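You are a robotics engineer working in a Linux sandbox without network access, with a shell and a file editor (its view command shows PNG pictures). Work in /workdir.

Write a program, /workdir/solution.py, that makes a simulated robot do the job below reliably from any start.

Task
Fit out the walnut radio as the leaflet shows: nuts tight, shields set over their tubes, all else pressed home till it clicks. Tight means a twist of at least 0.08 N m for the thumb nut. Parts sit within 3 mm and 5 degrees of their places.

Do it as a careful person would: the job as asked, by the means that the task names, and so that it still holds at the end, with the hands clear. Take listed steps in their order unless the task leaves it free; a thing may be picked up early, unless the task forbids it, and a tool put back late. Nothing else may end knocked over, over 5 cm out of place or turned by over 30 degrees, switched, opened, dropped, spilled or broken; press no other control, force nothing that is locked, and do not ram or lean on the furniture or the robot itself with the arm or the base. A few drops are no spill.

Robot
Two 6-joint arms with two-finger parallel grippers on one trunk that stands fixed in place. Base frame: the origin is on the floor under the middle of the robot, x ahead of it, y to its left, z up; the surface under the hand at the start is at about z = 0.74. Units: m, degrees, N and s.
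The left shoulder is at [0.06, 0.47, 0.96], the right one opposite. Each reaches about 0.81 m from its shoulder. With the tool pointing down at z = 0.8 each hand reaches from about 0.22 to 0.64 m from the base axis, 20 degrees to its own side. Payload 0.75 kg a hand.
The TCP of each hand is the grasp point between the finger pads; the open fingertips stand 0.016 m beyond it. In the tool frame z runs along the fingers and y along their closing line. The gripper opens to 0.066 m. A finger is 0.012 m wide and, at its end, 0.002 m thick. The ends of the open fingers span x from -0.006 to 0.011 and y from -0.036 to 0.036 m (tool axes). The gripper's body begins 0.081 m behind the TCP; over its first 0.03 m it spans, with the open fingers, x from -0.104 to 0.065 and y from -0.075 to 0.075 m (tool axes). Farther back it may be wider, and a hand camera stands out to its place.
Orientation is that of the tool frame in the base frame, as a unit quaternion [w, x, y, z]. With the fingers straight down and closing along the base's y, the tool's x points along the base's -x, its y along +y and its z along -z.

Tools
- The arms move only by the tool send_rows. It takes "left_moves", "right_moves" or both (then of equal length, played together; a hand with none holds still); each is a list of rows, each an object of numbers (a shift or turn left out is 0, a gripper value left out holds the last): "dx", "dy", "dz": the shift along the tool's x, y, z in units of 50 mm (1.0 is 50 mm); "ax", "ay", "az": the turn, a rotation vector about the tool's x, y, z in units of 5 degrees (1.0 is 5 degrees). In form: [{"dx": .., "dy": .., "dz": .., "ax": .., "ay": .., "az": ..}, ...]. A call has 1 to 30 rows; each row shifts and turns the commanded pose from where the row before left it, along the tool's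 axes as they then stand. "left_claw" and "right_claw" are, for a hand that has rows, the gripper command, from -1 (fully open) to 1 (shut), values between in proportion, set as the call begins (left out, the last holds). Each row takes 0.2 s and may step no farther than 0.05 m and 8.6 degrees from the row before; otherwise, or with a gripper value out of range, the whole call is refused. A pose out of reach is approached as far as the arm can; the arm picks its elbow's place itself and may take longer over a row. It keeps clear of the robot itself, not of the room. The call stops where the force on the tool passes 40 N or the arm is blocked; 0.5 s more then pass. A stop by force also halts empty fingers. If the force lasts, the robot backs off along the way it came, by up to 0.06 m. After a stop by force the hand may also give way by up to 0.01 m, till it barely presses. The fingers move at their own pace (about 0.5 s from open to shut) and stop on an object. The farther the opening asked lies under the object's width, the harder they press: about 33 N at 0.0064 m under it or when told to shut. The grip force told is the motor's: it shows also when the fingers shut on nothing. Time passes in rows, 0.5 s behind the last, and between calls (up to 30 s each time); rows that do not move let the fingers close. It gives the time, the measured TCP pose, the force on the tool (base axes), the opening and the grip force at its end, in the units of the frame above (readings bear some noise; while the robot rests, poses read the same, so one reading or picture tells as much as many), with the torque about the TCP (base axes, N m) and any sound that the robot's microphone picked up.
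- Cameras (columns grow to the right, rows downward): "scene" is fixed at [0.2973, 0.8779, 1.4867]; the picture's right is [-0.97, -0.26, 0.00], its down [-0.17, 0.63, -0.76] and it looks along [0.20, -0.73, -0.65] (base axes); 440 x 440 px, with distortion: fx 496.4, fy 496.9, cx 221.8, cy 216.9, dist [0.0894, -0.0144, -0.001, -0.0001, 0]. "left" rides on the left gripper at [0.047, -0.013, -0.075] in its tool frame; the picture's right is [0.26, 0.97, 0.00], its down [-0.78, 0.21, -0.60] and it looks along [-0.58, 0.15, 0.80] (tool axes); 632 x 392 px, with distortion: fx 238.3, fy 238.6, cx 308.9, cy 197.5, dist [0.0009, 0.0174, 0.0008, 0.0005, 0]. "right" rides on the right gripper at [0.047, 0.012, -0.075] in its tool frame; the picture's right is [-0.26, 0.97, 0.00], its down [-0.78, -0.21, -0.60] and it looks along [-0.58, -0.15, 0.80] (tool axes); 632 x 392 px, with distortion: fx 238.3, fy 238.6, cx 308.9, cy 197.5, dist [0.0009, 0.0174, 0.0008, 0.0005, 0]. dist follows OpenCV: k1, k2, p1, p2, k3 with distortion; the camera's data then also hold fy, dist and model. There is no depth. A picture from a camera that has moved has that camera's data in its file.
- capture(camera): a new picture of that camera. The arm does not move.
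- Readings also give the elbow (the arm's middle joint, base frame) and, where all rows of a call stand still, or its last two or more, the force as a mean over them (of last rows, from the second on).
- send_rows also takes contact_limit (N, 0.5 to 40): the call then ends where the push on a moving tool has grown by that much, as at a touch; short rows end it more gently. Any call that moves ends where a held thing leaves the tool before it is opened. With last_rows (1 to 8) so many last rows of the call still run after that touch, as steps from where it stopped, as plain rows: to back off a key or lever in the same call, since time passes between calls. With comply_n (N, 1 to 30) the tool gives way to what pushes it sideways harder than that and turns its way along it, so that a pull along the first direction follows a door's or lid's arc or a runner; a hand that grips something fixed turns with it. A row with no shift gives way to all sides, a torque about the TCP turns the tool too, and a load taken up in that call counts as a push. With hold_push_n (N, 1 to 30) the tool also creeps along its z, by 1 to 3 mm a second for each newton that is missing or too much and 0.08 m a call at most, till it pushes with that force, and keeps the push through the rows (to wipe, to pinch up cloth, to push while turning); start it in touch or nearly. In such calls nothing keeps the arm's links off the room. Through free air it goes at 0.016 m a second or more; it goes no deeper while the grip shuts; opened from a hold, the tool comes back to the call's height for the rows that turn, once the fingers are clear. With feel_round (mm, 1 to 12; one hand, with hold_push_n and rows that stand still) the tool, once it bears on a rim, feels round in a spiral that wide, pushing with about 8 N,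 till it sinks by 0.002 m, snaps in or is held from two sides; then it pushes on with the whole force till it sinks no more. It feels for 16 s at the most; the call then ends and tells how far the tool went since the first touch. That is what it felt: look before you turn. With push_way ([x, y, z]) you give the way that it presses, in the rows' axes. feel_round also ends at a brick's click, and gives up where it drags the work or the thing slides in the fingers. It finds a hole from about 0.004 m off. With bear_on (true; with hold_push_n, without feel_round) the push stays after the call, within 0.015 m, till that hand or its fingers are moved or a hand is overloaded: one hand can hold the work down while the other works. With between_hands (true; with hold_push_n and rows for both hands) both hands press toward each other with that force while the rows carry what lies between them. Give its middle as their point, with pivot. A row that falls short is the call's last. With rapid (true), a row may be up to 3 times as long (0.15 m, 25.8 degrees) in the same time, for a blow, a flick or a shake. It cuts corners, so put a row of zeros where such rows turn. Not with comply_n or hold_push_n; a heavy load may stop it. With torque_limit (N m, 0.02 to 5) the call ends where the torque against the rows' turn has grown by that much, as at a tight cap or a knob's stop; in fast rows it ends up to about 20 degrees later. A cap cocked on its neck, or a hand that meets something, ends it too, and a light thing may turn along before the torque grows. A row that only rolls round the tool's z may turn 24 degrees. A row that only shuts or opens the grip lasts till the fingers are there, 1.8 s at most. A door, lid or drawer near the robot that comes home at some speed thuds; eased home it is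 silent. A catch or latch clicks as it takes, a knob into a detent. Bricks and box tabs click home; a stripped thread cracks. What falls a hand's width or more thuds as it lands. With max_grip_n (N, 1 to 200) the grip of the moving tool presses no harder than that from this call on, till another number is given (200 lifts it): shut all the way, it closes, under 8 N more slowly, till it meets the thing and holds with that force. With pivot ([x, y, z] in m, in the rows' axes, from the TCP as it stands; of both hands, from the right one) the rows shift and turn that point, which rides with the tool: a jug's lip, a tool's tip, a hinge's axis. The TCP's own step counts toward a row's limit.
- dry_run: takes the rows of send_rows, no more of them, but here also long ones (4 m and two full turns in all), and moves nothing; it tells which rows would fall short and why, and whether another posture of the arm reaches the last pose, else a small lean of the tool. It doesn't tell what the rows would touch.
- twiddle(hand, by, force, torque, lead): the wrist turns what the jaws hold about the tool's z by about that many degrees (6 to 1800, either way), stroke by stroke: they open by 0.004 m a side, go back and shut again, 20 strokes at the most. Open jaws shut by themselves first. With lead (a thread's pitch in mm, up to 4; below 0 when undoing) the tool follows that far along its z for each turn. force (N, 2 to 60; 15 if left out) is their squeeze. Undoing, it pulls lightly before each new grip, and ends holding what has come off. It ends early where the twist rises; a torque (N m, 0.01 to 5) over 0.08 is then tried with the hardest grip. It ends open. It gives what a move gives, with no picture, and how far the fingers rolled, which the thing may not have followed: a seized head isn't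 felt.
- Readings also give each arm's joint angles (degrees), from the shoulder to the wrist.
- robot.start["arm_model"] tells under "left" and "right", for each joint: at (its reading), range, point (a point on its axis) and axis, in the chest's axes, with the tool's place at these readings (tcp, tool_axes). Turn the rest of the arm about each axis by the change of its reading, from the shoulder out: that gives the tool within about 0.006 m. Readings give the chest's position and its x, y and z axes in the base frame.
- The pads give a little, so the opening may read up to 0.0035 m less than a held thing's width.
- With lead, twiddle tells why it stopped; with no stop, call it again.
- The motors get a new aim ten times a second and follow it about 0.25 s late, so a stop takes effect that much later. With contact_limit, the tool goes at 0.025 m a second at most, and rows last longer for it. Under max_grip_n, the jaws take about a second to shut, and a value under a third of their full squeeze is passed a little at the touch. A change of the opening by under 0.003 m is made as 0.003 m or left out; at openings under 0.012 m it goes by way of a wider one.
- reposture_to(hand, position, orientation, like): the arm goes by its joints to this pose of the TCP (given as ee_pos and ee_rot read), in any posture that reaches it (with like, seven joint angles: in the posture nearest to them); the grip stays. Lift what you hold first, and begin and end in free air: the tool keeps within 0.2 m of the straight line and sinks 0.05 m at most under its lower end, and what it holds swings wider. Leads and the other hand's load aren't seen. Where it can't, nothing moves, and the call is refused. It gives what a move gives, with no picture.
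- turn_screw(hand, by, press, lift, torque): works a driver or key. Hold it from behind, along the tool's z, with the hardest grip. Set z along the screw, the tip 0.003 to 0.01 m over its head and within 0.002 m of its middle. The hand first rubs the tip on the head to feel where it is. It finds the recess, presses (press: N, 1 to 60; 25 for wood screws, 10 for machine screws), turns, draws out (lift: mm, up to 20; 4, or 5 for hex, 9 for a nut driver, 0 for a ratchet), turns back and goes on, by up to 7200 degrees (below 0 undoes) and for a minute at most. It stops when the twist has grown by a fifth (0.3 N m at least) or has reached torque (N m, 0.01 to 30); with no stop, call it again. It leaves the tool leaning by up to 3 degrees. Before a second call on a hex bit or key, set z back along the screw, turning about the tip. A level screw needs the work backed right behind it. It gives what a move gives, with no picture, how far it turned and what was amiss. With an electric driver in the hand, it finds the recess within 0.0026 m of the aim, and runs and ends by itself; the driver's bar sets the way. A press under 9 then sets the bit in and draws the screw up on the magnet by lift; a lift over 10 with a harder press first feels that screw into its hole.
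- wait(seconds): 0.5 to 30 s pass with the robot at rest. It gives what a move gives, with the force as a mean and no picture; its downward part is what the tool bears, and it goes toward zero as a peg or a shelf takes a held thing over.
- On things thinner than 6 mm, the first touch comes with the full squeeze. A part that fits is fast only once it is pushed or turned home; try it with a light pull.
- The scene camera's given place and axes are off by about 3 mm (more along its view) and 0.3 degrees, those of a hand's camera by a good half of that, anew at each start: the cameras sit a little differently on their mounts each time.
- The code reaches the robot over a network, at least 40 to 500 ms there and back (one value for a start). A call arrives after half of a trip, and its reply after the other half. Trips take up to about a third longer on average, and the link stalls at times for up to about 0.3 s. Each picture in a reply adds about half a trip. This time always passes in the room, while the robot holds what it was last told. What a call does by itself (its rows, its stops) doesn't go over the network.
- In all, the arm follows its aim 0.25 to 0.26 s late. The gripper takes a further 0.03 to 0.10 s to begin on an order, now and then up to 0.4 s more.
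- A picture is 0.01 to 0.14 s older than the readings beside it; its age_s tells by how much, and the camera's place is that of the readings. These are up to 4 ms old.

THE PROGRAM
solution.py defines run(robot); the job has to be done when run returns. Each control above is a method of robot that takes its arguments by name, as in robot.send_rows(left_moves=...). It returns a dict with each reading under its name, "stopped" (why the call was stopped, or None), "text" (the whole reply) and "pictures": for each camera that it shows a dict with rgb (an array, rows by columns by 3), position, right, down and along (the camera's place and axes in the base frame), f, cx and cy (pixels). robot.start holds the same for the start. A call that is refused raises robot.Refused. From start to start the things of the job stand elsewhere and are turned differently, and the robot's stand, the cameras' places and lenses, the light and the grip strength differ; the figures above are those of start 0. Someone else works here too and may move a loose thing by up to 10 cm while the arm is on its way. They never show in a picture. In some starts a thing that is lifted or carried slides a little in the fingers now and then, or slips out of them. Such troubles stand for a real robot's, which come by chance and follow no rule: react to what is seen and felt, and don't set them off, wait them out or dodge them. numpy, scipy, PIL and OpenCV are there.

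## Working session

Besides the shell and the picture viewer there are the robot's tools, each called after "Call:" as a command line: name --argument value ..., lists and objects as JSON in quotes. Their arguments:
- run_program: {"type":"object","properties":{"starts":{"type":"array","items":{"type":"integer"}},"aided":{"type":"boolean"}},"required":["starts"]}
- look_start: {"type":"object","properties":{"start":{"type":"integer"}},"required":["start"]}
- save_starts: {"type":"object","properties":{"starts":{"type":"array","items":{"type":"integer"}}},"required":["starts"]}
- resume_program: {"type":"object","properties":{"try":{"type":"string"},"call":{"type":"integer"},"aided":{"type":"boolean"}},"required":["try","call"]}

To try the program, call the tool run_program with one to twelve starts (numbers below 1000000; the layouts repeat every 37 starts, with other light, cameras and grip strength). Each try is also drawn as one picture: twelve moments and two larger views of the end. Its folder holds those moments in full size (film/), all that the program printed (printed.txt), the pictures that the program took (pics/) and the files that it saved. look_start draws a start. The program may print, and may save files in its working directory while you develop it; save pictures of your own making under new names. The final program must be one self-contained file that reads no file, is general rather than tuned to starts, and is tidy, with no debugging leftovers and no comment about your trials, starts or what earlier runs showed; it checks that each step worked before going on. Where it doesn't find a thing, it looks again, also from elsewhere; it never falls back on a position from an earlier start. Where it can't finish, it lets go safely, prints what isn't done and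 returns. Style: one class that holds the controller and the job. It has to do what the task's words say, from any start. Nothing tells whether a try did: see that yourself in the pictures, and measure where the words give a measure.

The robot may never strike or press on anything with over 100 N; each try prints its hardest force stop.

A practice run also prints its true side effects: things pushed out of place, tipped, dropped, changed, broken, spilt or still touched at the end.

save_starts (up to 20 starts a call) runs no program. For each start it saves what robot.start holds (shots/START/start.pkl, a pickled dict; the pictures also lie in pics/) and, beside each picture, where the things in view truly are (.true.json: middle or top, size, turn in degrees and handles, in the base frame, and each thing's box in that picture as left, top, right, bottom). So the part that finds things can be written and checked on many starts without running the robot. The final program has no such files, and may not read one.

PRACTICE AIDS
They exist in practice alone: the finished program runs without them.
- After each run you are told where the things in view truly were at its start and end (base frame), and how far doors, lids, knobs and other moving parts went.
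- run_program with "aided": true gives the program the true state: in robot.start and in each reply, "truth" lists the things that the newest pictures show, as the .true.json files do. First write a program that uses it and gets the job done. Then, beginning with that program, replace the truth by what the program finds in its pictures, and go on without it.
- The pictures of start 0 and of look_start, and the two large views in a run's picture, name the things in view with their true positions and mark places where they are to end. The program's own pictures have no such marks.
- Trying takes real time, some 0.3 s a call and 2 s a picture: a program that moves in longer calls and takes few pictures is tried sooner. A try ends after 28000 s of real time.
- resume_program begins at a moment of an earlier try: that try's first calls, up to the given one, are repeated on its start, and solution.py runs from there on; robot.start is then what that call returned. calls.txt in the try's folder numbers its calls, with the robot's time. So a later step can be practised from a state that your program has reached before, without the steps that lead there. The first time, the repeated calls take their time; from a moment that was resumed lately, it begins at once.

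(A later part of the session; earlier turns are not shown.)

View /workdir/v/a.png

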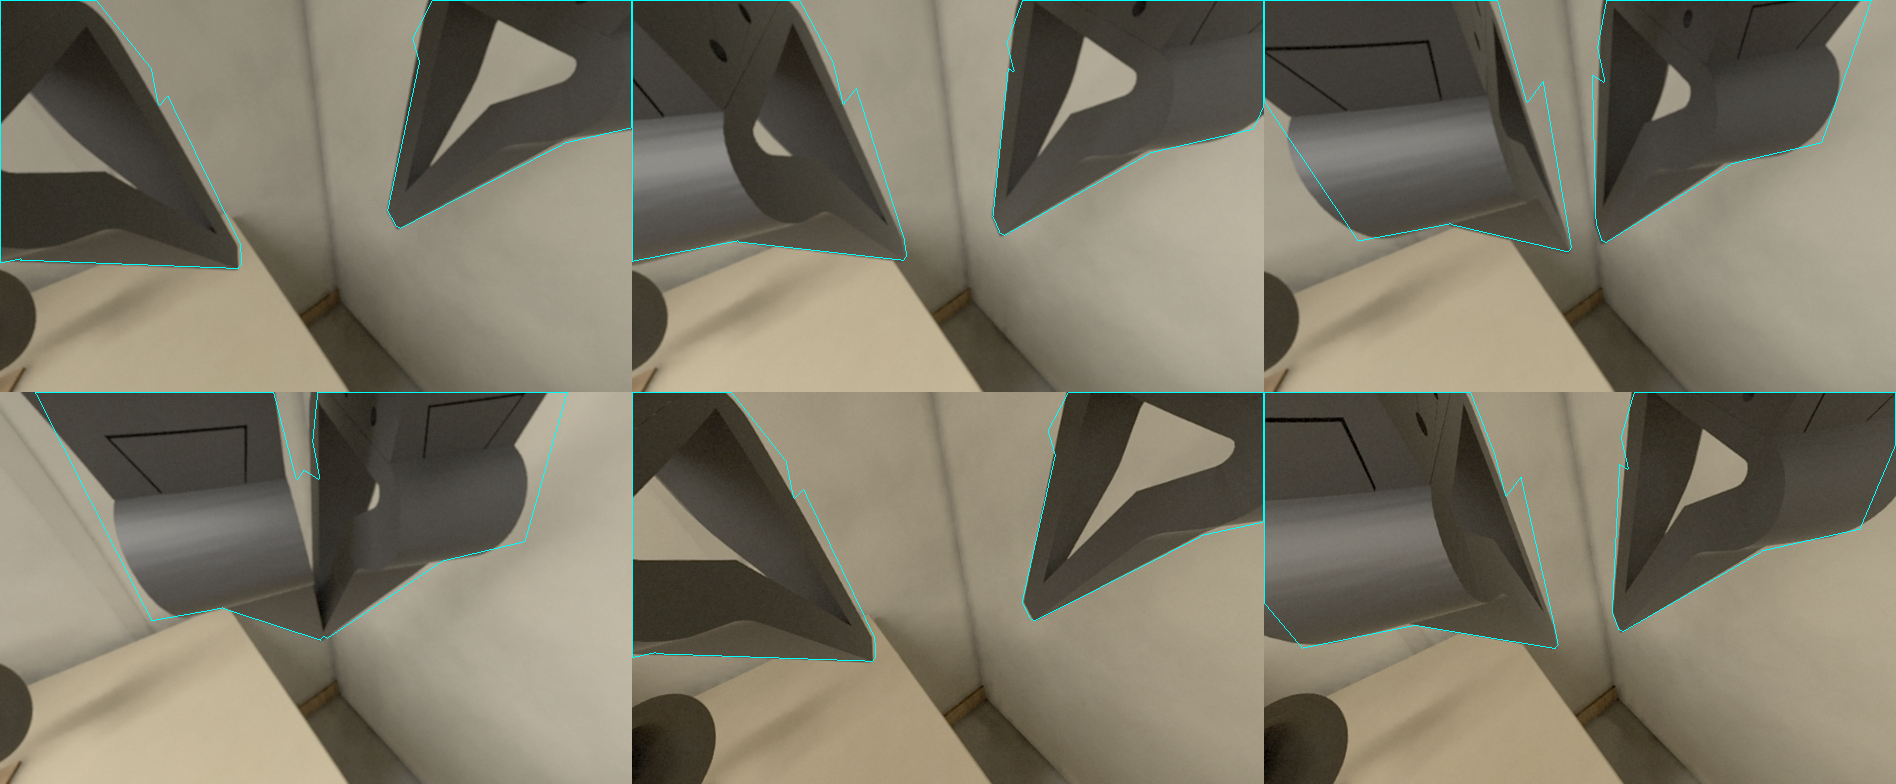

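View /workdir/runs/004_start0/film.png

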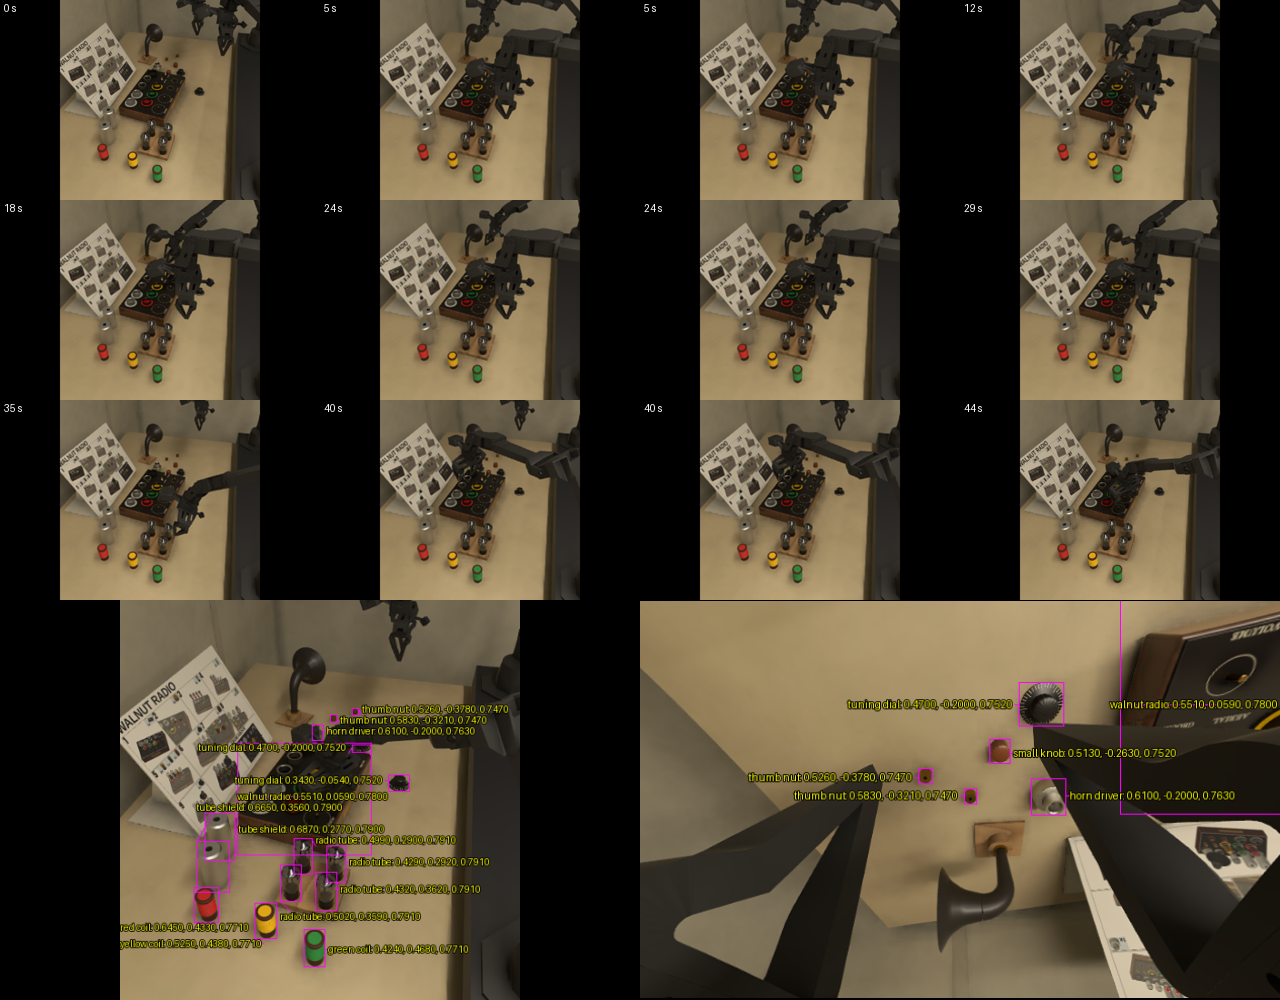

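```bash
cd /workdir; ls; ls runs; cat exp/k.py; cat vis.py
```

```text
arm1.pkl
arm1.py
arm2.py
cal1.py
cal2.py
cal3.py
cal4.py
exp
fing.py
geo.py
mont.py
ortho.py
pics
poses1.pkl
poses2.pkl
poses3.pkl
rmont.py
runs
shots
solution.py
start0
v
vis.py
002_start1
003_start0
004_start0
005_start1
006_start2
006_start3
007_start3
import numpy as np, cv2, pickle, time, os
from scipy.spatial.transform import Rotation as Rot
np.set_printoptions(precision=4,suppress=True,linewidth=200)
def q2R(q): return Rot.from_quat([q[1],q[2],q[3],q[0]]).as_matrix()
def rv(v): return Rot.from_rotvec(np.radians(v)).as_matrix()
DOWN=np.diag([-1.,1,-1])
SH={'left':np.array([.06,.47,.96]),'right':np.array([.06,-.47,.96])}
def tool(yaw,tilt,roll=0):
    return rv([0,0,yaw])@rv([0,-tilt,0])@DOWN@rv([0,0,roll])
def stretch(h,p,R): return np.linalg.norm(np.array(p)-0.2*R[:,2]-SH[h])
def azim(h,p): return np.degrees(np.arctan2(p[1]-SH[h][1],p[0]-SH[h][0]))
class B:
    def __init__(s,robot):
        s.r=robot; s.last=robot.start; s.n=0
        s.cmd={h:s.pose(h) for h in('left','right')}
    def pose(s,h): return np.array(s.last[h+'_ee_pos']),q2R(s.last[h+'_ee_rot'])
    def rows(s,a,b,step=0.03,ang=6,n=None):
        p0,R0=a;p1,R1=b
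        w=Rot.from_matrix(R0.T@R1).as_rotvec()
        if n is None: n=max(1,int(np.ceil(max(np.linalg.norm(p1-p0)/step,np.degrees(np.linalg.norm(w))/ang))))
        out=[]
        for i in range(n):
            R=R0@Rot.from_rotvec(w*i/n).as_matrix()
            d=R.T@(p1-p0)/n/0.05; a_=np.degrees(w)/n/5
            out.append(dict(dx=d[0],dy=d[1],dz=d[2],ax=a_[0],ay=a_[1],az=a_[2]))
        return [{k:float(v) for k,v in r.items()} for r in out]
    def go(s,h,p,R=None,claw=None,step=0.03,quiet=False,**kw):
        p=np.array(p,float)
        if R is None: R=s.cmd[h][1]
        if stretch(h,p,R)>0.602: print('SKIP',p,stretch(h,p,R)); return None
        rows=s.rows(s.cmd[h],(p,R),step=step)
        for i in range(0,len(rows),30):
            a={h+'_moves':rows[i:i+30]}
            if claw is not None: a[h+'_claw']=claw
            s.last=s.r.send_rows(**a,**kw)
            if s.last['stopped']: break
        s.cmd[h]=(p,R)
        pp,RR=s.pose(h)
        if s.last['stopped']: s.cmd[h]=(pp,RR)
        if not quiet: print(h[0],p,'err',np.round((pp-p)*1e3,1),np.round(np.degrees(Rot.from_matrix(RR@R.T).as_rotvec()),1),'F',s.last[h+'_ft_force'],'w',s.last[h+'_gripper_width'],'stop',s.last['stopped'])
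        return s.last
    def snap(s,cam,name=None):
        r=s.r.capture(camera=cam)
        s.n+=1
        pickle.dump(dict(pic=r['pictures'][cam],cam=cam,state={k:v for k,v in s.last.items() if k not in('pictures','text')},cmd=s.cmd.copy(),truth=r.get('truth')),open((name or 'p%03d'%s.n)+'.pkl','wb'))
        return r
def Rz(a): c,s=np.cos(a),np.sin(a); return np.array([[c,-s,0],[s,c,0],[0,0,1.]])
def Ry(a): c,s=np.cos(a),np.sin(a); return np.array([[c,0,s],[0,1.,0],[-s,0,c]])
L1,L2,L3,A1=np.hypot(.3,.06),.3,.2,np.arctan2(.06,.3)
def fk(h,q):
    "q: azimuth, shoulder, elbow, forearm roll, wrist, roll"
    R1=Rz(q[0]); e=SH[h]+R1@Ry(q[1]+A1)@[0,0,L1]; R3=R1@Ry(q[1]+q[2]); w=e+R3@[0,0,L2]
    R4=R3@Rz(q[3]); R5=R4@Ry(q[4]); R=R5@Rz(q[5]); p=w+R@[0,0,L3]
    ax=np.array([[0,0,1.],R1[:,1],R1[:,1],R3[:,2],R4[:,1],R[:,2]]); o=np.array([SH[h],SH[h],e,w,w,w])
    return p,R,np.c_[np.cross(ax,p-o),ax].T
def ik(h,p,R):
    w=p-L3*R[:,2]-SH[h]; d=np.linalg.norm(w); az=np.arctan2(w[1],w[0])
    g=np.arccos(np.clip((d*d-L1*L1-L2*L2)/(2*L1*L2),-1,1))
    a=np.arctan2(np.hypot(w[0],w[1]),w[2])-np.arctan2(L2*np.sin(g),L1+L2*np.cos(g))
    M=(Rz(az)@Ry(a+g)).T@R
    return np.array([az,a-A1,g+A1,np.arctan2(M[1,2],M[0,2]),np.arccos(M[2,2]),np.arctan2(M[2,1],-M[2,0])])
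import numpy as np, cv2, pickle, glob
from scipy.spatial.transform import Rotation as Rot
np.set_printoptions(precision=4,suppress=True,linewidth=200)
def q2R(q): return Rot.from_quat([q[1],q[2],q[3],q[0]]).as_matrix()
def expm(v): return Rot.from_rotvec(v).as_matrix()
def logm(R): return Rot.from_matrix(R).as_rotvec()
def ortho_(R):
    u,_,v=np.linalg.svd(R); return u@v
class Cam:
    def __init__(s,p):
        s.p=np.array(p['position'],float); s.R=ortho_(np.array([p['right'],p['down'],p['along']],float).T)
        s.f=np.array([p['f'],p['fy']]); s.c=np.array([p['cx'],p['cy']]); s.d=np.array(p['dist'],float)
        s.rgb=p['rgb']; s.img=cv2.GaussianBlur(p['rgb'].astype(np.float32),(0,0),0.6); s.h,s.w=s.rgb.shape[:2]
    def pix(s,C):
        z=np.maximum(C[...,2],1e-3); x=np.clip(C[...,0]/z,-2,2); y=np.clip(C[...,1]/z,-2,2)
        r2=x*x+y*y; k1,k2,p1,p2,_=s.d; rr=np.minimum(r2,2.6); g=1+k1*rr+k2*rr*rr
        return np.stack([x*g+2*p1*x*y+p2*(r2+2*x*x),y*g+p1*(r2+2*y*y)+2*p2*x*y],-1)*s.f+s.c
    def proj(s,X,pose=None):
        p,R=pose or (s.p,s.R); return s.pix((X-p)@R)
    def sample(s,uv,img=None):
        img=s.img if img is None else img
        sh=uv.shape[:-1]; u=uv.reshape(-1,uv.shape[-2],2).astype(np.float32) if uv.ndim>2 else uv[None].astype(np.float32)
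        o=cv2.remap(img,u[...,0],u[...,1],cv2.INTER_CUBIC if img.ndim==3 else cv2.INTER_NEAREST,borderMode=cv2.BORDER_REPLICATE)
        return o.reshape(*sh,*img.shape[2:])
    def ray(s,uv,pose=None):
        p,R=pose or (s.p,s.R)
        K=np.array([[s.f[0],0,s.c[0]],[0,s.f[1],s.c[1]],[0,0,1]])
        u=cv2.undistortPoints(np.array(uv,float).reshape(-1,1,2),K,s.d).reshape(-1,2)
        d=np.c_[u,np.ones(len(u))]@R.T
        return d/np.linalg.norm(d,axis=1,keepdims=True)
def load(f):
    d=pickle.load(open(f,'rb')); c=Cam(d['pic']); c.name=f; c.hand=d['cam']; c.state=d['state']; c.cmd=d['cmd']; c.truth=d.get('truth'); return c
def circle(c,r,n,sign=1):
    a=np.arange(n)*2*np.pi/n; N=np.c_[np.cos(a),np.sin(a),0*a]
    return np.array(c)+r*N, np.c_[-N[:,1],N[:,0],0*a], -sign*N
def hidden(X,o,cups):
    "cups: x,y,r_in,r_out,z0,z1"
    h=np.zeros(len(X),bool); d=o-X
    for x,y,ri,ro,z0,z1 in cups:
        t0=np.clip((z0-X[:,2])/d[:,2],0,1); t1=np.clip((z1-X[:,2])/d[:,2],0,1)
        q=X[:,:2]-[x,y]; tt=np.clip(-(q*d[:,:2]).sum(1)/(d[:,:2]**2).sum(1),t0,t1)
        rr=lambda t:np.linalg.norm(q+t[:,None]*d[:,:2],axis=1)
        h|=(t1>t0+1e-6)&(rr(tt)<ro)&(np.maximum(rr(t0),rr(t1))>ri)
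    return h
def search(cam,uv,n,W,ridge,R,thr=3.):
    "returns offset along n, strength"
    s=np.arange(-R-2,R+2.01,0.5); t=np.c_[-n[:,1],n[:,0]]
    P=sum(cam.sample(uv[:,None]+s[None,:,None]*n[:,None]+k*t[:,None]) for k in(-1,0,1))/3
    I=(P*W[:,None]).sum(2)
    g=np.where(ridge[:,None],(I[:,4:-4]-np.maximum(I[:,:-8],I[:,8:])*0-0.5*(I[:,:-8]+I[:,8:])),(I[:,5:-3]-I[:,3:-5]))
    ss=s[4:-4]
    pk=(g[:,1:-1]>=g[:,:-2])&(g[:,1:-1]>g[:,2:])
    sc=np.where(pk,g[:,1:-1]*np.exp(-0.5*(ss[1:-1]/R)**2),0)
    k=sc.argmax(1)+1; i=np.arange(len(uv))
    a,b,c=g[i,k-1],g[i,k],g[i,k+1]
    off=ss[k]+0.5*np.clip(0.5*(a-c)/np.minimum(a-2*b+c,-1e-6),-1,1)
    return off,np.where(sc.max(1)>thr,b,0)
def normals(cam,pose,X,T,N):
    uv=cam.proj(X,pose); t=cam.proj(X+1e-4*T,pose)-uv; n=np.c_[-t[:,1],t[:,0]]; n/=np.linalg.norm(n,axis=1,keepdims=True)+1e-12
    n*=np.sign(((cam.proj(X+1e-4*N,pose)-uv)*n).sum(1)+1e-12)[:,None]
    return uv,n
def inview(cam,pose,X,uv):
    ok=(((X-pose[0])@pose[1])[:,2]>0.02)&(uv>3).all(1)&(uv<[cam.w-4,cam.h-4]).all(1)
    return ok&(cam.sample(uv,cam.mask)==0)
def bump(pose,d): return pose[0]+d[:3],expm(d[3:])@pose[1]
```

```bash
cd /workdir; cat cal1.py; cat cal3.py; cat arm2.py; cat rmont.py; cat shots/0/pics/*scene*.true.json | head -80
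```

```text
from vis import *
from scipy.optimize import least_squares
P=dict(zp=0.795,xt=0.070,xc=0.003,xd=-0.064,yt0=.125,yt1=.062,yt2=-.002,yt3=-.064,yc0=.093,yc1=.03,yc2=-.033,yd0=.116,yd1=.04,yd2=-.046,yd3=-.112,
 rg=.028,rc=.028,rd=.031,rk=.018,ht=.016,rto=.0185,rti=.0145,hc=.012,rco=.021,rci=.017,hx=.105,hy=.16,hxf=.105,hyr=.16,zg=0.0)
GREY=np.ones(3)/3; COL=[np.array([1,-.5,-.2]),np.array([-.5,1,0]),np.array([.6,.6,-.6])]
def model(P):
    E=[];z=P['zp']
    def add(name,g,w,ridge=False): n=len(g[0]); E.append((*g,np.tile(w,(n,1)),np.full(n,ridge),np.full(n,name,dtype='U8')))
    for i in range(4): add('d%d'%i,circle([P['xd'],P['yd%d'%i],z],P['rd'] if i<2 else P['rk'],60 if i<2 else 40),GREY,True)
    for i in range(3):
        add('c%d'%i,circle([P['xc'],P['yc%d'%i],z+P['zg']],P['rc'],60),COL[i])
        add('cb%d'%i,circle([P['xc'],P['yc%d'%i],z+P['zg']],P['rco'],40,-1),COL[i])
        add('ci%d'%i,circle([P['xc'],P['yc%d'%i],z+P['zg']],P['rci'],40),COL[i])
    for i in range(2): add('g%d'%i,circle([P['xt'],P['yt%d'%i],z+P['zg']],P['rg'],60),GREY)
    for i in range(2,4):
        add('to%d'%i,circle([P['xt'],P['yt%d'%i],z+P['ht']],P['rto'],40),GREY)
        add('ti%d'%i,circle([P['xt'],P['yt%d'%i],z+P['ht']],P['rti'],40,-1),GREY)
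    cups=[(P['xt'],P['yt%d'%i],P['rti']+.0007,P['rto']+.001,z+.001,z+P['ht']-.0001) for i in range(4)]
    cups+=[(P['xc'],P['yc%d'%i],P['rci']+.0003,P['rco']-.0003,z+.001,z+P['hc']) for i in range(3)]
    return [np.concatenate(a) for a in zip(*E)],cups
def match(cam,pose,M,cups,R):
    X,T,N,W,ridge,nm=M
    uv,n=normals(cam,pose,X,T,N)
    ok=inview(cam,pose,X,uv)&~hidden(X,pose[0],cups)
    idx=np.where(ok)[0]
    if len(idx)<5: return idx,uv[idx],n[idx],np.zeros(len(idx))
    off,st=search(cam,uv[idx],n[idx],W[idx],ridge[idx],R)
    cam.nvis=len(idx)
    g=st>0; idx=idx[g]
    return idx,uv[idx]+off[g,None]*n[idx],n[idx],st[g]
def fit(cam,pose,M,cups,Rs=(12,8,5,3,2)):
    for R in Rs:
        idx,q,n,st=match(cam,pose,M,cups,R)
        if len(idx)<20: return pose,0,9
        X=M[0][idx]
        for it in range(4):
            f=lambda p:((cam.proj(X,p)-q)*n).sum(1)
            r=f(pose); J=np.array([(f(bump(pose,e*1e-5))-r)/1e-5 for e in np.eye(6)]).T
            w=1/(1+(r/(R/4))**2)*np.minimum(st/15,1)
            d=-np.linalg.solve(J.T@(J*w[:,None])+np.diag([1e4]*3+[1e2]*3),J.T@(w*r)); pose=bump(pose,d)
    r=f(pose); return pose,(np.abs(r)<0.7).sum()/cam.nvis,np.median(np.abs(r))
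def coarse(cam,pose,M,cups):
    X,T,N,W,ridge,nm=M; best=(0,None)
    for i in range(3):
        pass
    I=cam.img; f=np.stack([np.clip(I[...,0]-I[...,1]*1.3,0,40),np.clip(I[...,1]-I[...,0],0,20)*2,np.clip(I[...,1]-I[...,2]*2.5,0,40),np.clip(60-I.mean(2),0,20)],-1)
    f[cam.mask>0]=0
    f=cv2.GaussianBlur(f,(0,0),2)
    pts=[np.array([[P['xc']+r*np.cos(a),P['yc%d'%i]+r*np.sin(a),P['zp']] for a in np.arange(12)*.5236 for r in(.008,.025)]) for i in range(3)]
    for a in np.radians(np.arange(-8,8.1,.7)):
      for b in np.radians(np.arange(-8,8.1,.7)):
        p=(pose[0],pose[1]@expm([a,b,0])); sc=0
        for i in range(3):
            uv=cam.proj(pts[i],p).round().astype(int); k=(uv>=0).all(1)&(uv<[cam.w,cam.h]).all(1)
            sc+=f[uv[k,1],uv[k,0],i].sum()
        if sc>best[0]: best=(sc,p)
    return best[1] or pose
def draw(cam,pose,M,cups,s=2):
    im=cv2.resize(((cam.rgb/255.)**.6*255).astype('uint8'),None,fx=s,fy=s,interpolation=cv2.INTER_CUBIC)
    X=M[0]; uv=cam.proj(X,pose); ok=inview(cam,pose,X,uv)&~hidden(X,pose[0],cups)
    for u in uv[ok]: cv2.circle(im,tuple(np.round(((u+.5)*s-.5)*16).astype(int)),12,(0,255,255),-1,cv2.LINE_AA,4)
    return im[::-1,::-1,::-1]
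if __name__=='__main__':
    cams=[load(f) for f in sorted(glob.glob('runs/005_start1/p0*.pkl'))]
    for h in('left','right'):
        S=np.array([c.img.mean(2) for c in cams if c.hand==h]); m=(np.percentile(S,92,0)<62).astype('uint8')
        m=cv2.dilate(cv2.morphologyEx(m,cv2.MORPH_OPEN,np.ones((5,5))),np.ones((11,11))); cv2.imwrite(f'v/mask_{h}.png',m*255)
        for c in cams:
            if c.hand==h: c.mask=m
    M,cups=model(P); o=np.array([.492,.038,0])
    for c in cams:
        c.pose0=(c.p-o,c.R); c.pose,c.q,c.e=fit(c,coarse(c,c.pose0,M,cups),M,cups)
    print(np.round([c.q for c in cams],2))
    pickle.dump([c.pose for c in cams],open('poses1.pkl','wb'))
    ims=[draw(cams[k],cams[k].pose,M,cups,1.5) for k in(1,5,38,40)]
    cv2.imwrite('v/a.png',np.vstack([np.hstack(ims[:2]),np.hstack(ims[2:])]))
from cal2 import *
P0,poses=pickle.load(open('poses2.pkl','rb'))
P=dict(zp=.795,xt=.068,xc=.002,xd=-.064,yt0=.122,yt1=.06,yt2=-.002,yt3=-.064,yc0=.092,yc1=.03,yc2=-.032,yd0=.115,yd1=.04,yd2=-.045,yd3=-.11,rg=.02825,rc=.0273,rd=.0297,rk=.01666,ht=.0153,rto=.0193,rti=.0147,hc=.0108,rco=.0206,rci=.0168,hx=.1062,hy=.1596,hxf=.1045,hyr=.1595,zg=0,xn=-.002,yn0=-.088,yn1=-.138,hw=.0071,rw=.00705,xh=.068,yh=-.125,hh=.0091,rho=.0279,rhi=.0244,rci2=.0167)
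def get():
    cams=getcams(); M,cups=model(P)
    for c,(p,q) in zip(cams,poses):
        pp=(p[0]-[.0009,.001,.795])*.9835+[0,0,.795]
        c.pose,c.q,c.e=fit(c,(pp,p[1]),M,cups,(3,2,2))
    return cams
if __name__=='__main__':
    cams=get()
    out=[]
    for c in cams:
        h=c.hand; p=np.array(c.state[h+'_ee_pos']); R=q2R(c.state[h+'_ee_rot'])
        cp=R.T@(c.p-p); cR=R.T@c.R
        out.append(dict(h=h,q=np.array(c.state[h+'_joint angles']),p=p,R=R,cp=c.p,cR=c.R,tp=c.pose[0]+[.492,.038,0],tR=c.pose[1],F=c.state[h+'_ft_force'],cmd=c.cmd[h],qq=c.q))
        Rt=c.pose[1]@c.R.T@R; pt=c.pose[0]+[.492,.038,0]-Rt@cp
        if len(out)%36<14: print(h[0],np.round(out[-1]['q'][[0,1,3,4,5,6]]).astype(int),'dp',np.round((pt-p)*1e3,1),'dRw',np.round(np.degrees(logm(Rt@R.T)),1),'dRtool',np.round(np.degrees(logm(R.T@Rt)),1),round(c.q,2), np.round(cp*1e3,1))
    pickle.dump(out,open('arm1.pkl','wb'))
from arm1 import *
for h in('left','right'):
    d=[x for x in D if x['h']==h]
    for x in d: x['A']=fk(h,x['q'],True)[2]
    # reported camera against read tool
    def r0(v): return np.ravel([np.r_[(x['p']+x['R']@v[:3]+v[3:6]-x['cp'])*1e3,3*np.degrees(logm(expm(v[9:12])@x['R']@R0@expm(v[6:9])@x['cR'].T))] for x in d])
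    R0=d[0]['R'].T@d[0]['cR']; s=least_squares(r0,np.zeros(12)); print(h,s.x[:6]*1e3,np.degrees(s.x[9:]),s.fun.reshape(-1,6).std(0)); print((R0@expm(s.x[6:9])).T); R1=R0@expm(s.x[6:9]); c1=s.x[:3]
    def res(v):
        o=[]
        for x in d:
            p,R=x['p'],x['R']
            for j in range(5,-1,-1):
                o_,a=x['A'][j]; Rj=expm(a*v[j]); p=o_+Rj@(p-o_); R=Rj@R
            p=p+v[6:9]+R@(c1+v[9:12]); R=R@R1@expm(v[12:15])
            o.append(np.r_[(p-x['tp'])*1e3,np.degrees(logm(R@x['tR'].T))*3])
        return np.r_[np.ravel(o),v*np.r_[[5]*6,[10]*3,[100]*3,[200]*3]]
    s=least_squares(res,np.zeros(15)); r=s.fun[:-15].reshape(-1,6); v=s.x
    print('rms mm',r[:,:3].std(0),'deg',r[:,3:].std(0)/3); print('  dq',np.degrees(v[:6]),'t',v[6:9]*1e3,'he',v[9:12]*1e3,np.degrees(v[12:15]))
import sys,glob
from PIL import Image, ImageDraw
out,cols,scale=sys.argv[1],int(sys.argv[2]),float(sys.argv[3]); files=sys.argv[4:]
ims=[]
for f in files:
    i=Image.open(f).convert('RGB')
    if 'scene' not in f and 'film' not in f: i=i.rotate(180)
    i=i.resize((int(i.width*scale),int(i.height*scale)),Image.LANCZOS)
    ImageDraw.Draw(i).text((3,3),f.split('/')[-1],fill=(255,255,0)); ims.append(i)
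w=max(i.width for i in ims); h=max(i.height for i in ims)
M=Image.new('RGB',(w*cols,h*((len(ims)+cols-1)//cols)))
for k,i in enumerate(ims): M.paste(i,((k%cols)*w,(k//cols)*h))
M.save(out)
{"time_s": 0.0, "things": [{"name": "walnut radio", "centre": [0.551, 0.059, 0.78], "size": [0.328, 0.218, 0.08], "yaw": -96.0, "tilt": 0, "foot_top_z": [0.74, 0.82], "box": [129, 152, 276, 280]}, {"name": "tube shield", "centre": [0.687, 0.277, 0.79], "size": [0.048, 0.047, 0.1], "yaw": -84.0, "tilt": 0, "foot_top_z": [0.74, 0.84], "box": [93, 234, 126, 286]}, {"name": "tube shield", "centre": [0.665, 0.356, 0.79], "size": [0.048, 0.047, 0.1], "yaw": -66.0, "tilt": 0, "foot_top_z": [0.74, 0.84], "box": [84, 265, 120, 321]}, {"name": "thumb nut", "centre": [0.583, -0.321, 0.747], "size": [0.019, 0.019, 0.014], "yaw": -116.0, "tilt": 0, "foot_top_z": [0.74, 0.754], "box": [231, 126, 238, 134]}, {"name": "thumb nut", "centre": [0.526, -0.378, 0.747], "size": [0.019, 0.019, 0.014], "yaw": -107.0, "tilt": 0, "foot_top_z": [0.74, 0.754], "box": [255, 119, 262, 126]}, {"name": "radio tube", "centre": [0.432, 0.362, 0.791], "size": [0.038, 0.038, 0.09], "yaw": -92.0, "tilt": 0, "foot_top_z": [0.746, 0.836], "box": [215, 299, 238, 341]}, {"name": "radio tube", "centre": [0.502, 0.359, 0.791], "size": [0.038, 0.038, 0.09], "yaw": -92.0, "tilt": 0, "foot_top_z": [0.746, 0.836], "box": [176, 291, 199, 331]}, {"name": "radio tube", "centre": [0.429, 0.292, 0.791], "size": [0.038, 0.038, 0.09], "yaw": -92.0, "tilt": 0, "foot_top_z": [0.746, 0.836], "box": [227, 270, 248, 310]}, {"name": "radio tube", "centre": [0.499, 0.29, 0.791], "size": [0.038, 0.038, 0.09], "yaw": -92.0, "tilt": 0, "foot_top_z": [0.746, 0.836], "box": [191, 262, 211, 301]}, {"name": "red coil", "centre": [0.645, 0.433, 0.771],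 "size": [0.035, 0.035, 0.062], "yaw": -85.0, "tilt": 0, "foot_top_z": [0.74, 0.802], "box": [81, 316, 108, 354]}, {"name": "green coil", "centre": [0.424, 0.468, 0.771], "size": [0.035, 0.035, 0.062], "yaw": -64.0, "tilt": 0, "foot_top_z": [0.74, 0.802], "box": [202, 362, 225, 403]}, {"name": "yellow coil", "centre": [0.525, 0.438, 0.771], "size": [0.035, 0.035, 0.062], "yaw": -63.0, "tilt": 0, "foot_top_z": [0.74, 0.802], "box": [148, 333, 172, 372]}, {"name": "tuning dial", "centre": [0.343, -0.054, 0.752], "size": [0.054, 0.051, 0.024], "yaw": -70.0, "tilt": 0, "foot_top_z": [0.74, 0.764], "box": [295, 192, 318, 210]}, {"name": "tuning dial", "centre": [0.47, -0.2, 0.752], "size": [0.054, 0.051, 0.024], "yaw": -94.0, "tilt": 0, "foot_top_z": [0.74, 0.764], "box": [255, 151, 276, 167]}, {"name": "small knob", "centre": [0.535, -0.175, 0.752], "size": [0.026, 0.026, 0.024], "yaw": -89.0, "tilt": 0, "foot_top_z": [0.74, 0.764], "box": [235, 154, 244, 162]}, {"name": "small knob", "centre": [0.513, -0.263, 0.752], "size": [0.026, 0.026, 0.024], "yaw": -75.0, "tilt": 0, "foot_top_z": [0.74, 0.764], "box": [249, 137, 259, 149]}]}
```

View /workdir/start0/pics/000_scene.png

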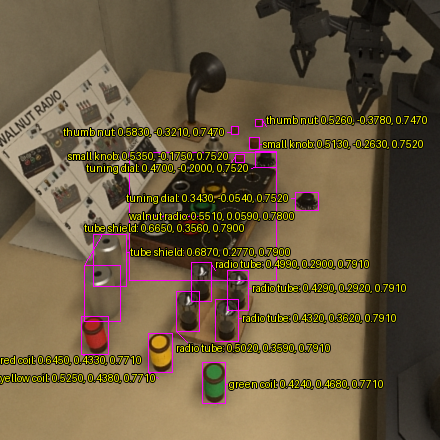

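```bash
cd /workdir; ls runs/004_start0/pics runs/003_start0/pics; python rmont.py v/m.png 3 0.9 $(ls runs/004_start0/pics/*.png | head -15 | tail -12)
```

```text
runs/003_start0/pics:
000_left.json
000_left.png
000_right.json
000_right.png
000_scene.json
000_scene.png
002_left.json
002_left.png
007_left.json
007_left.png
009_left.json
009_left.png
011_left.json
011_left.png
014_left.json
014_left.png
016_left.json
016_left.png
020_right.json
020_right.png
022_right.json
022_right.png
024_right.json
024_right.png

runs/004_start0/pics:
000_left.json
000_left.png
000_right.json
000_right.png
000_scene.json
000_scene.png
003_right.json
003_right.png
006_right.json
006_right.png
008_right.json
008_right.png
010_right.json
010_right.png
012_right.json
012_right.png
015_right.json
015_right.png
017_right.json
017_right.png
019_right.json
019_right.png
022_right.json
022_right.png
024_right.json
024_right.png
026_right.json
026_right.png
029_right.json
029_right.png
031_right.json
031_right.png
033_right.json
033_right.png
037_left.json
037_left.png
040_left.json
040_left.png
042_left.json
042_left.png
045_left.json
045_left.png
047_left.json
047_left.png
049_left.json
049_left.png
```

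View /workdir/v/m.png

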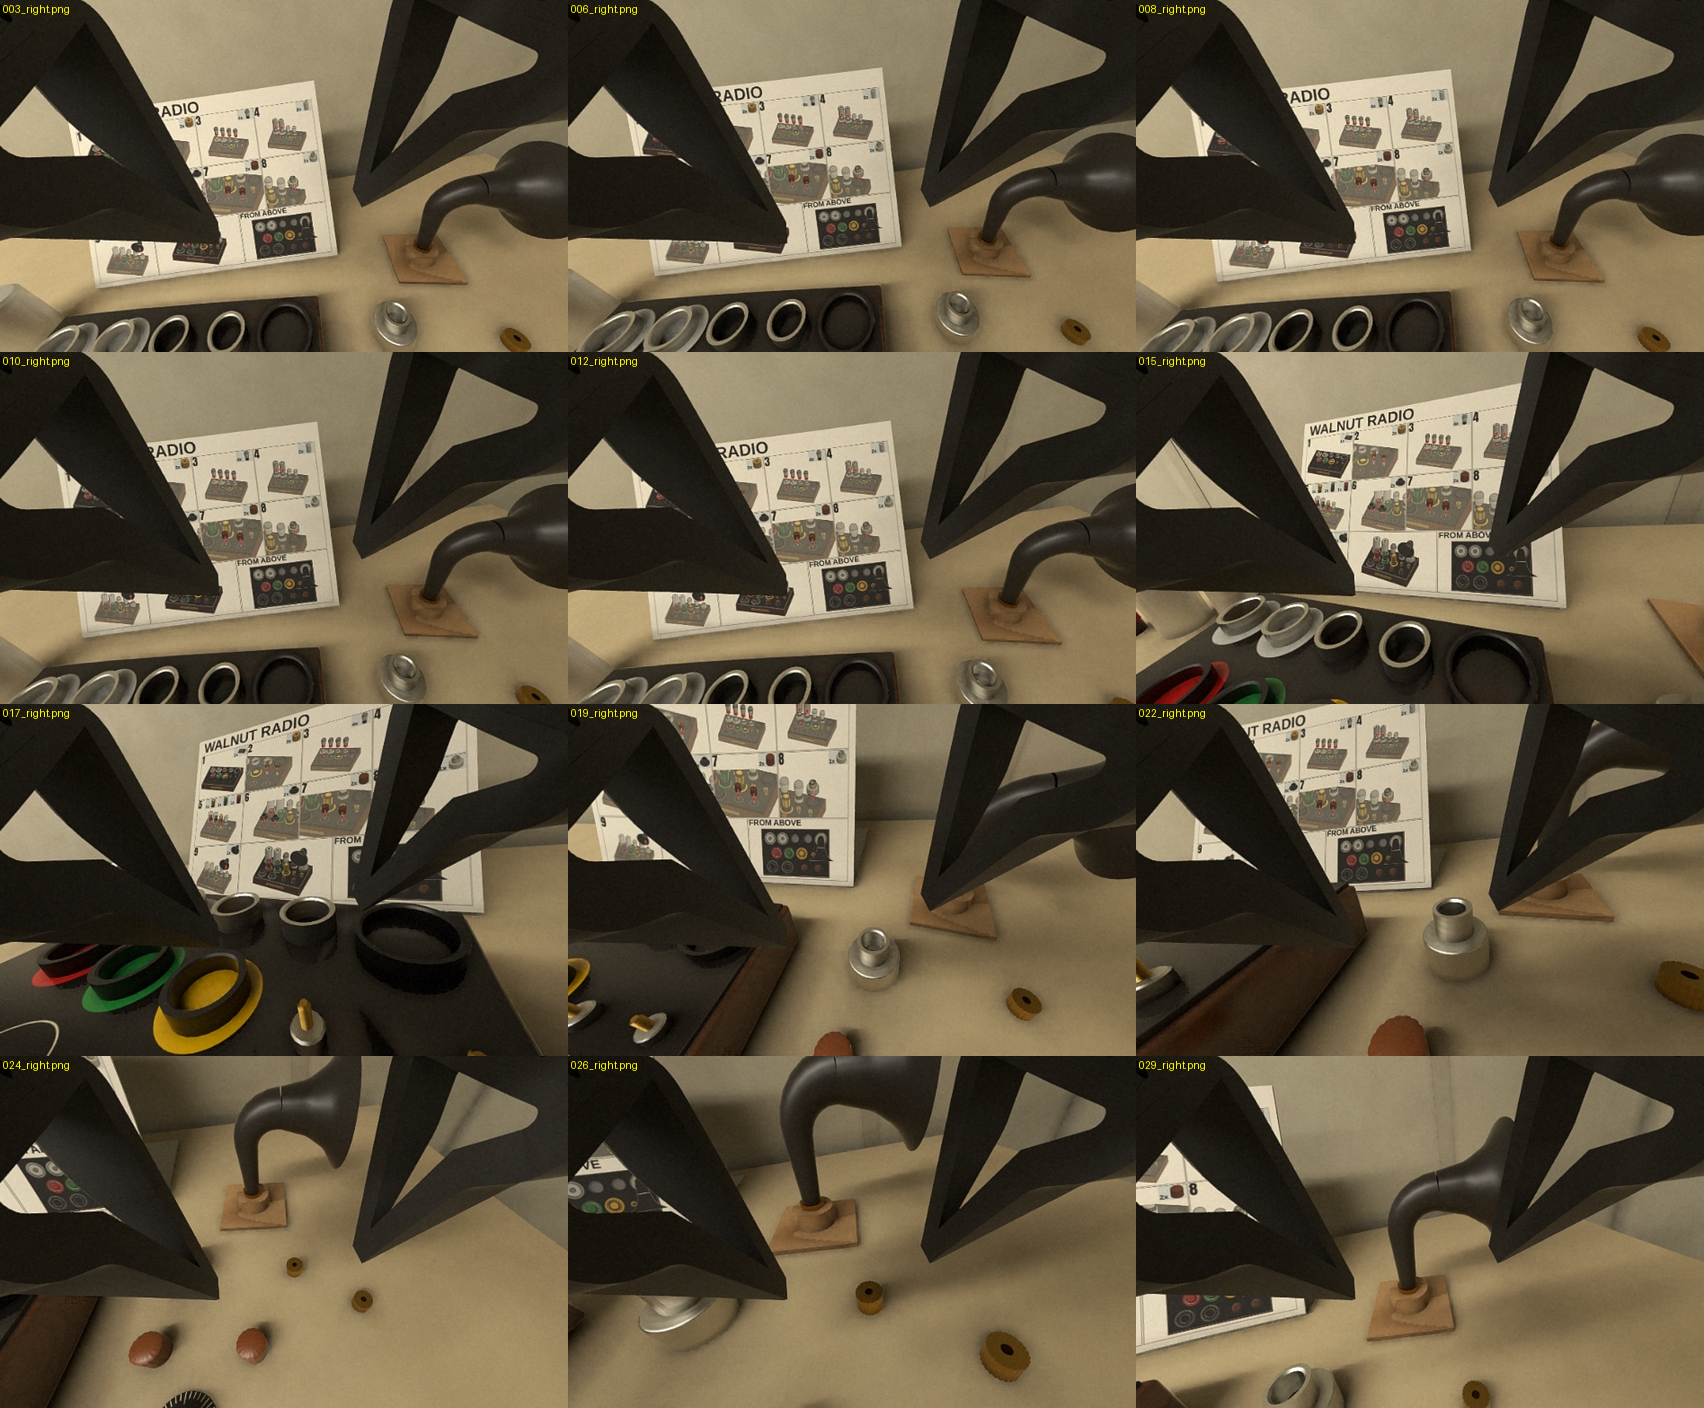

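```bash
cd /workdir; python rmont.py v/m.png 3 1.0 $(ls runs/004_start0/pics/*.png | tail -8) runs/003_start0/pics/022_right.png
```

```text
(no output)
```

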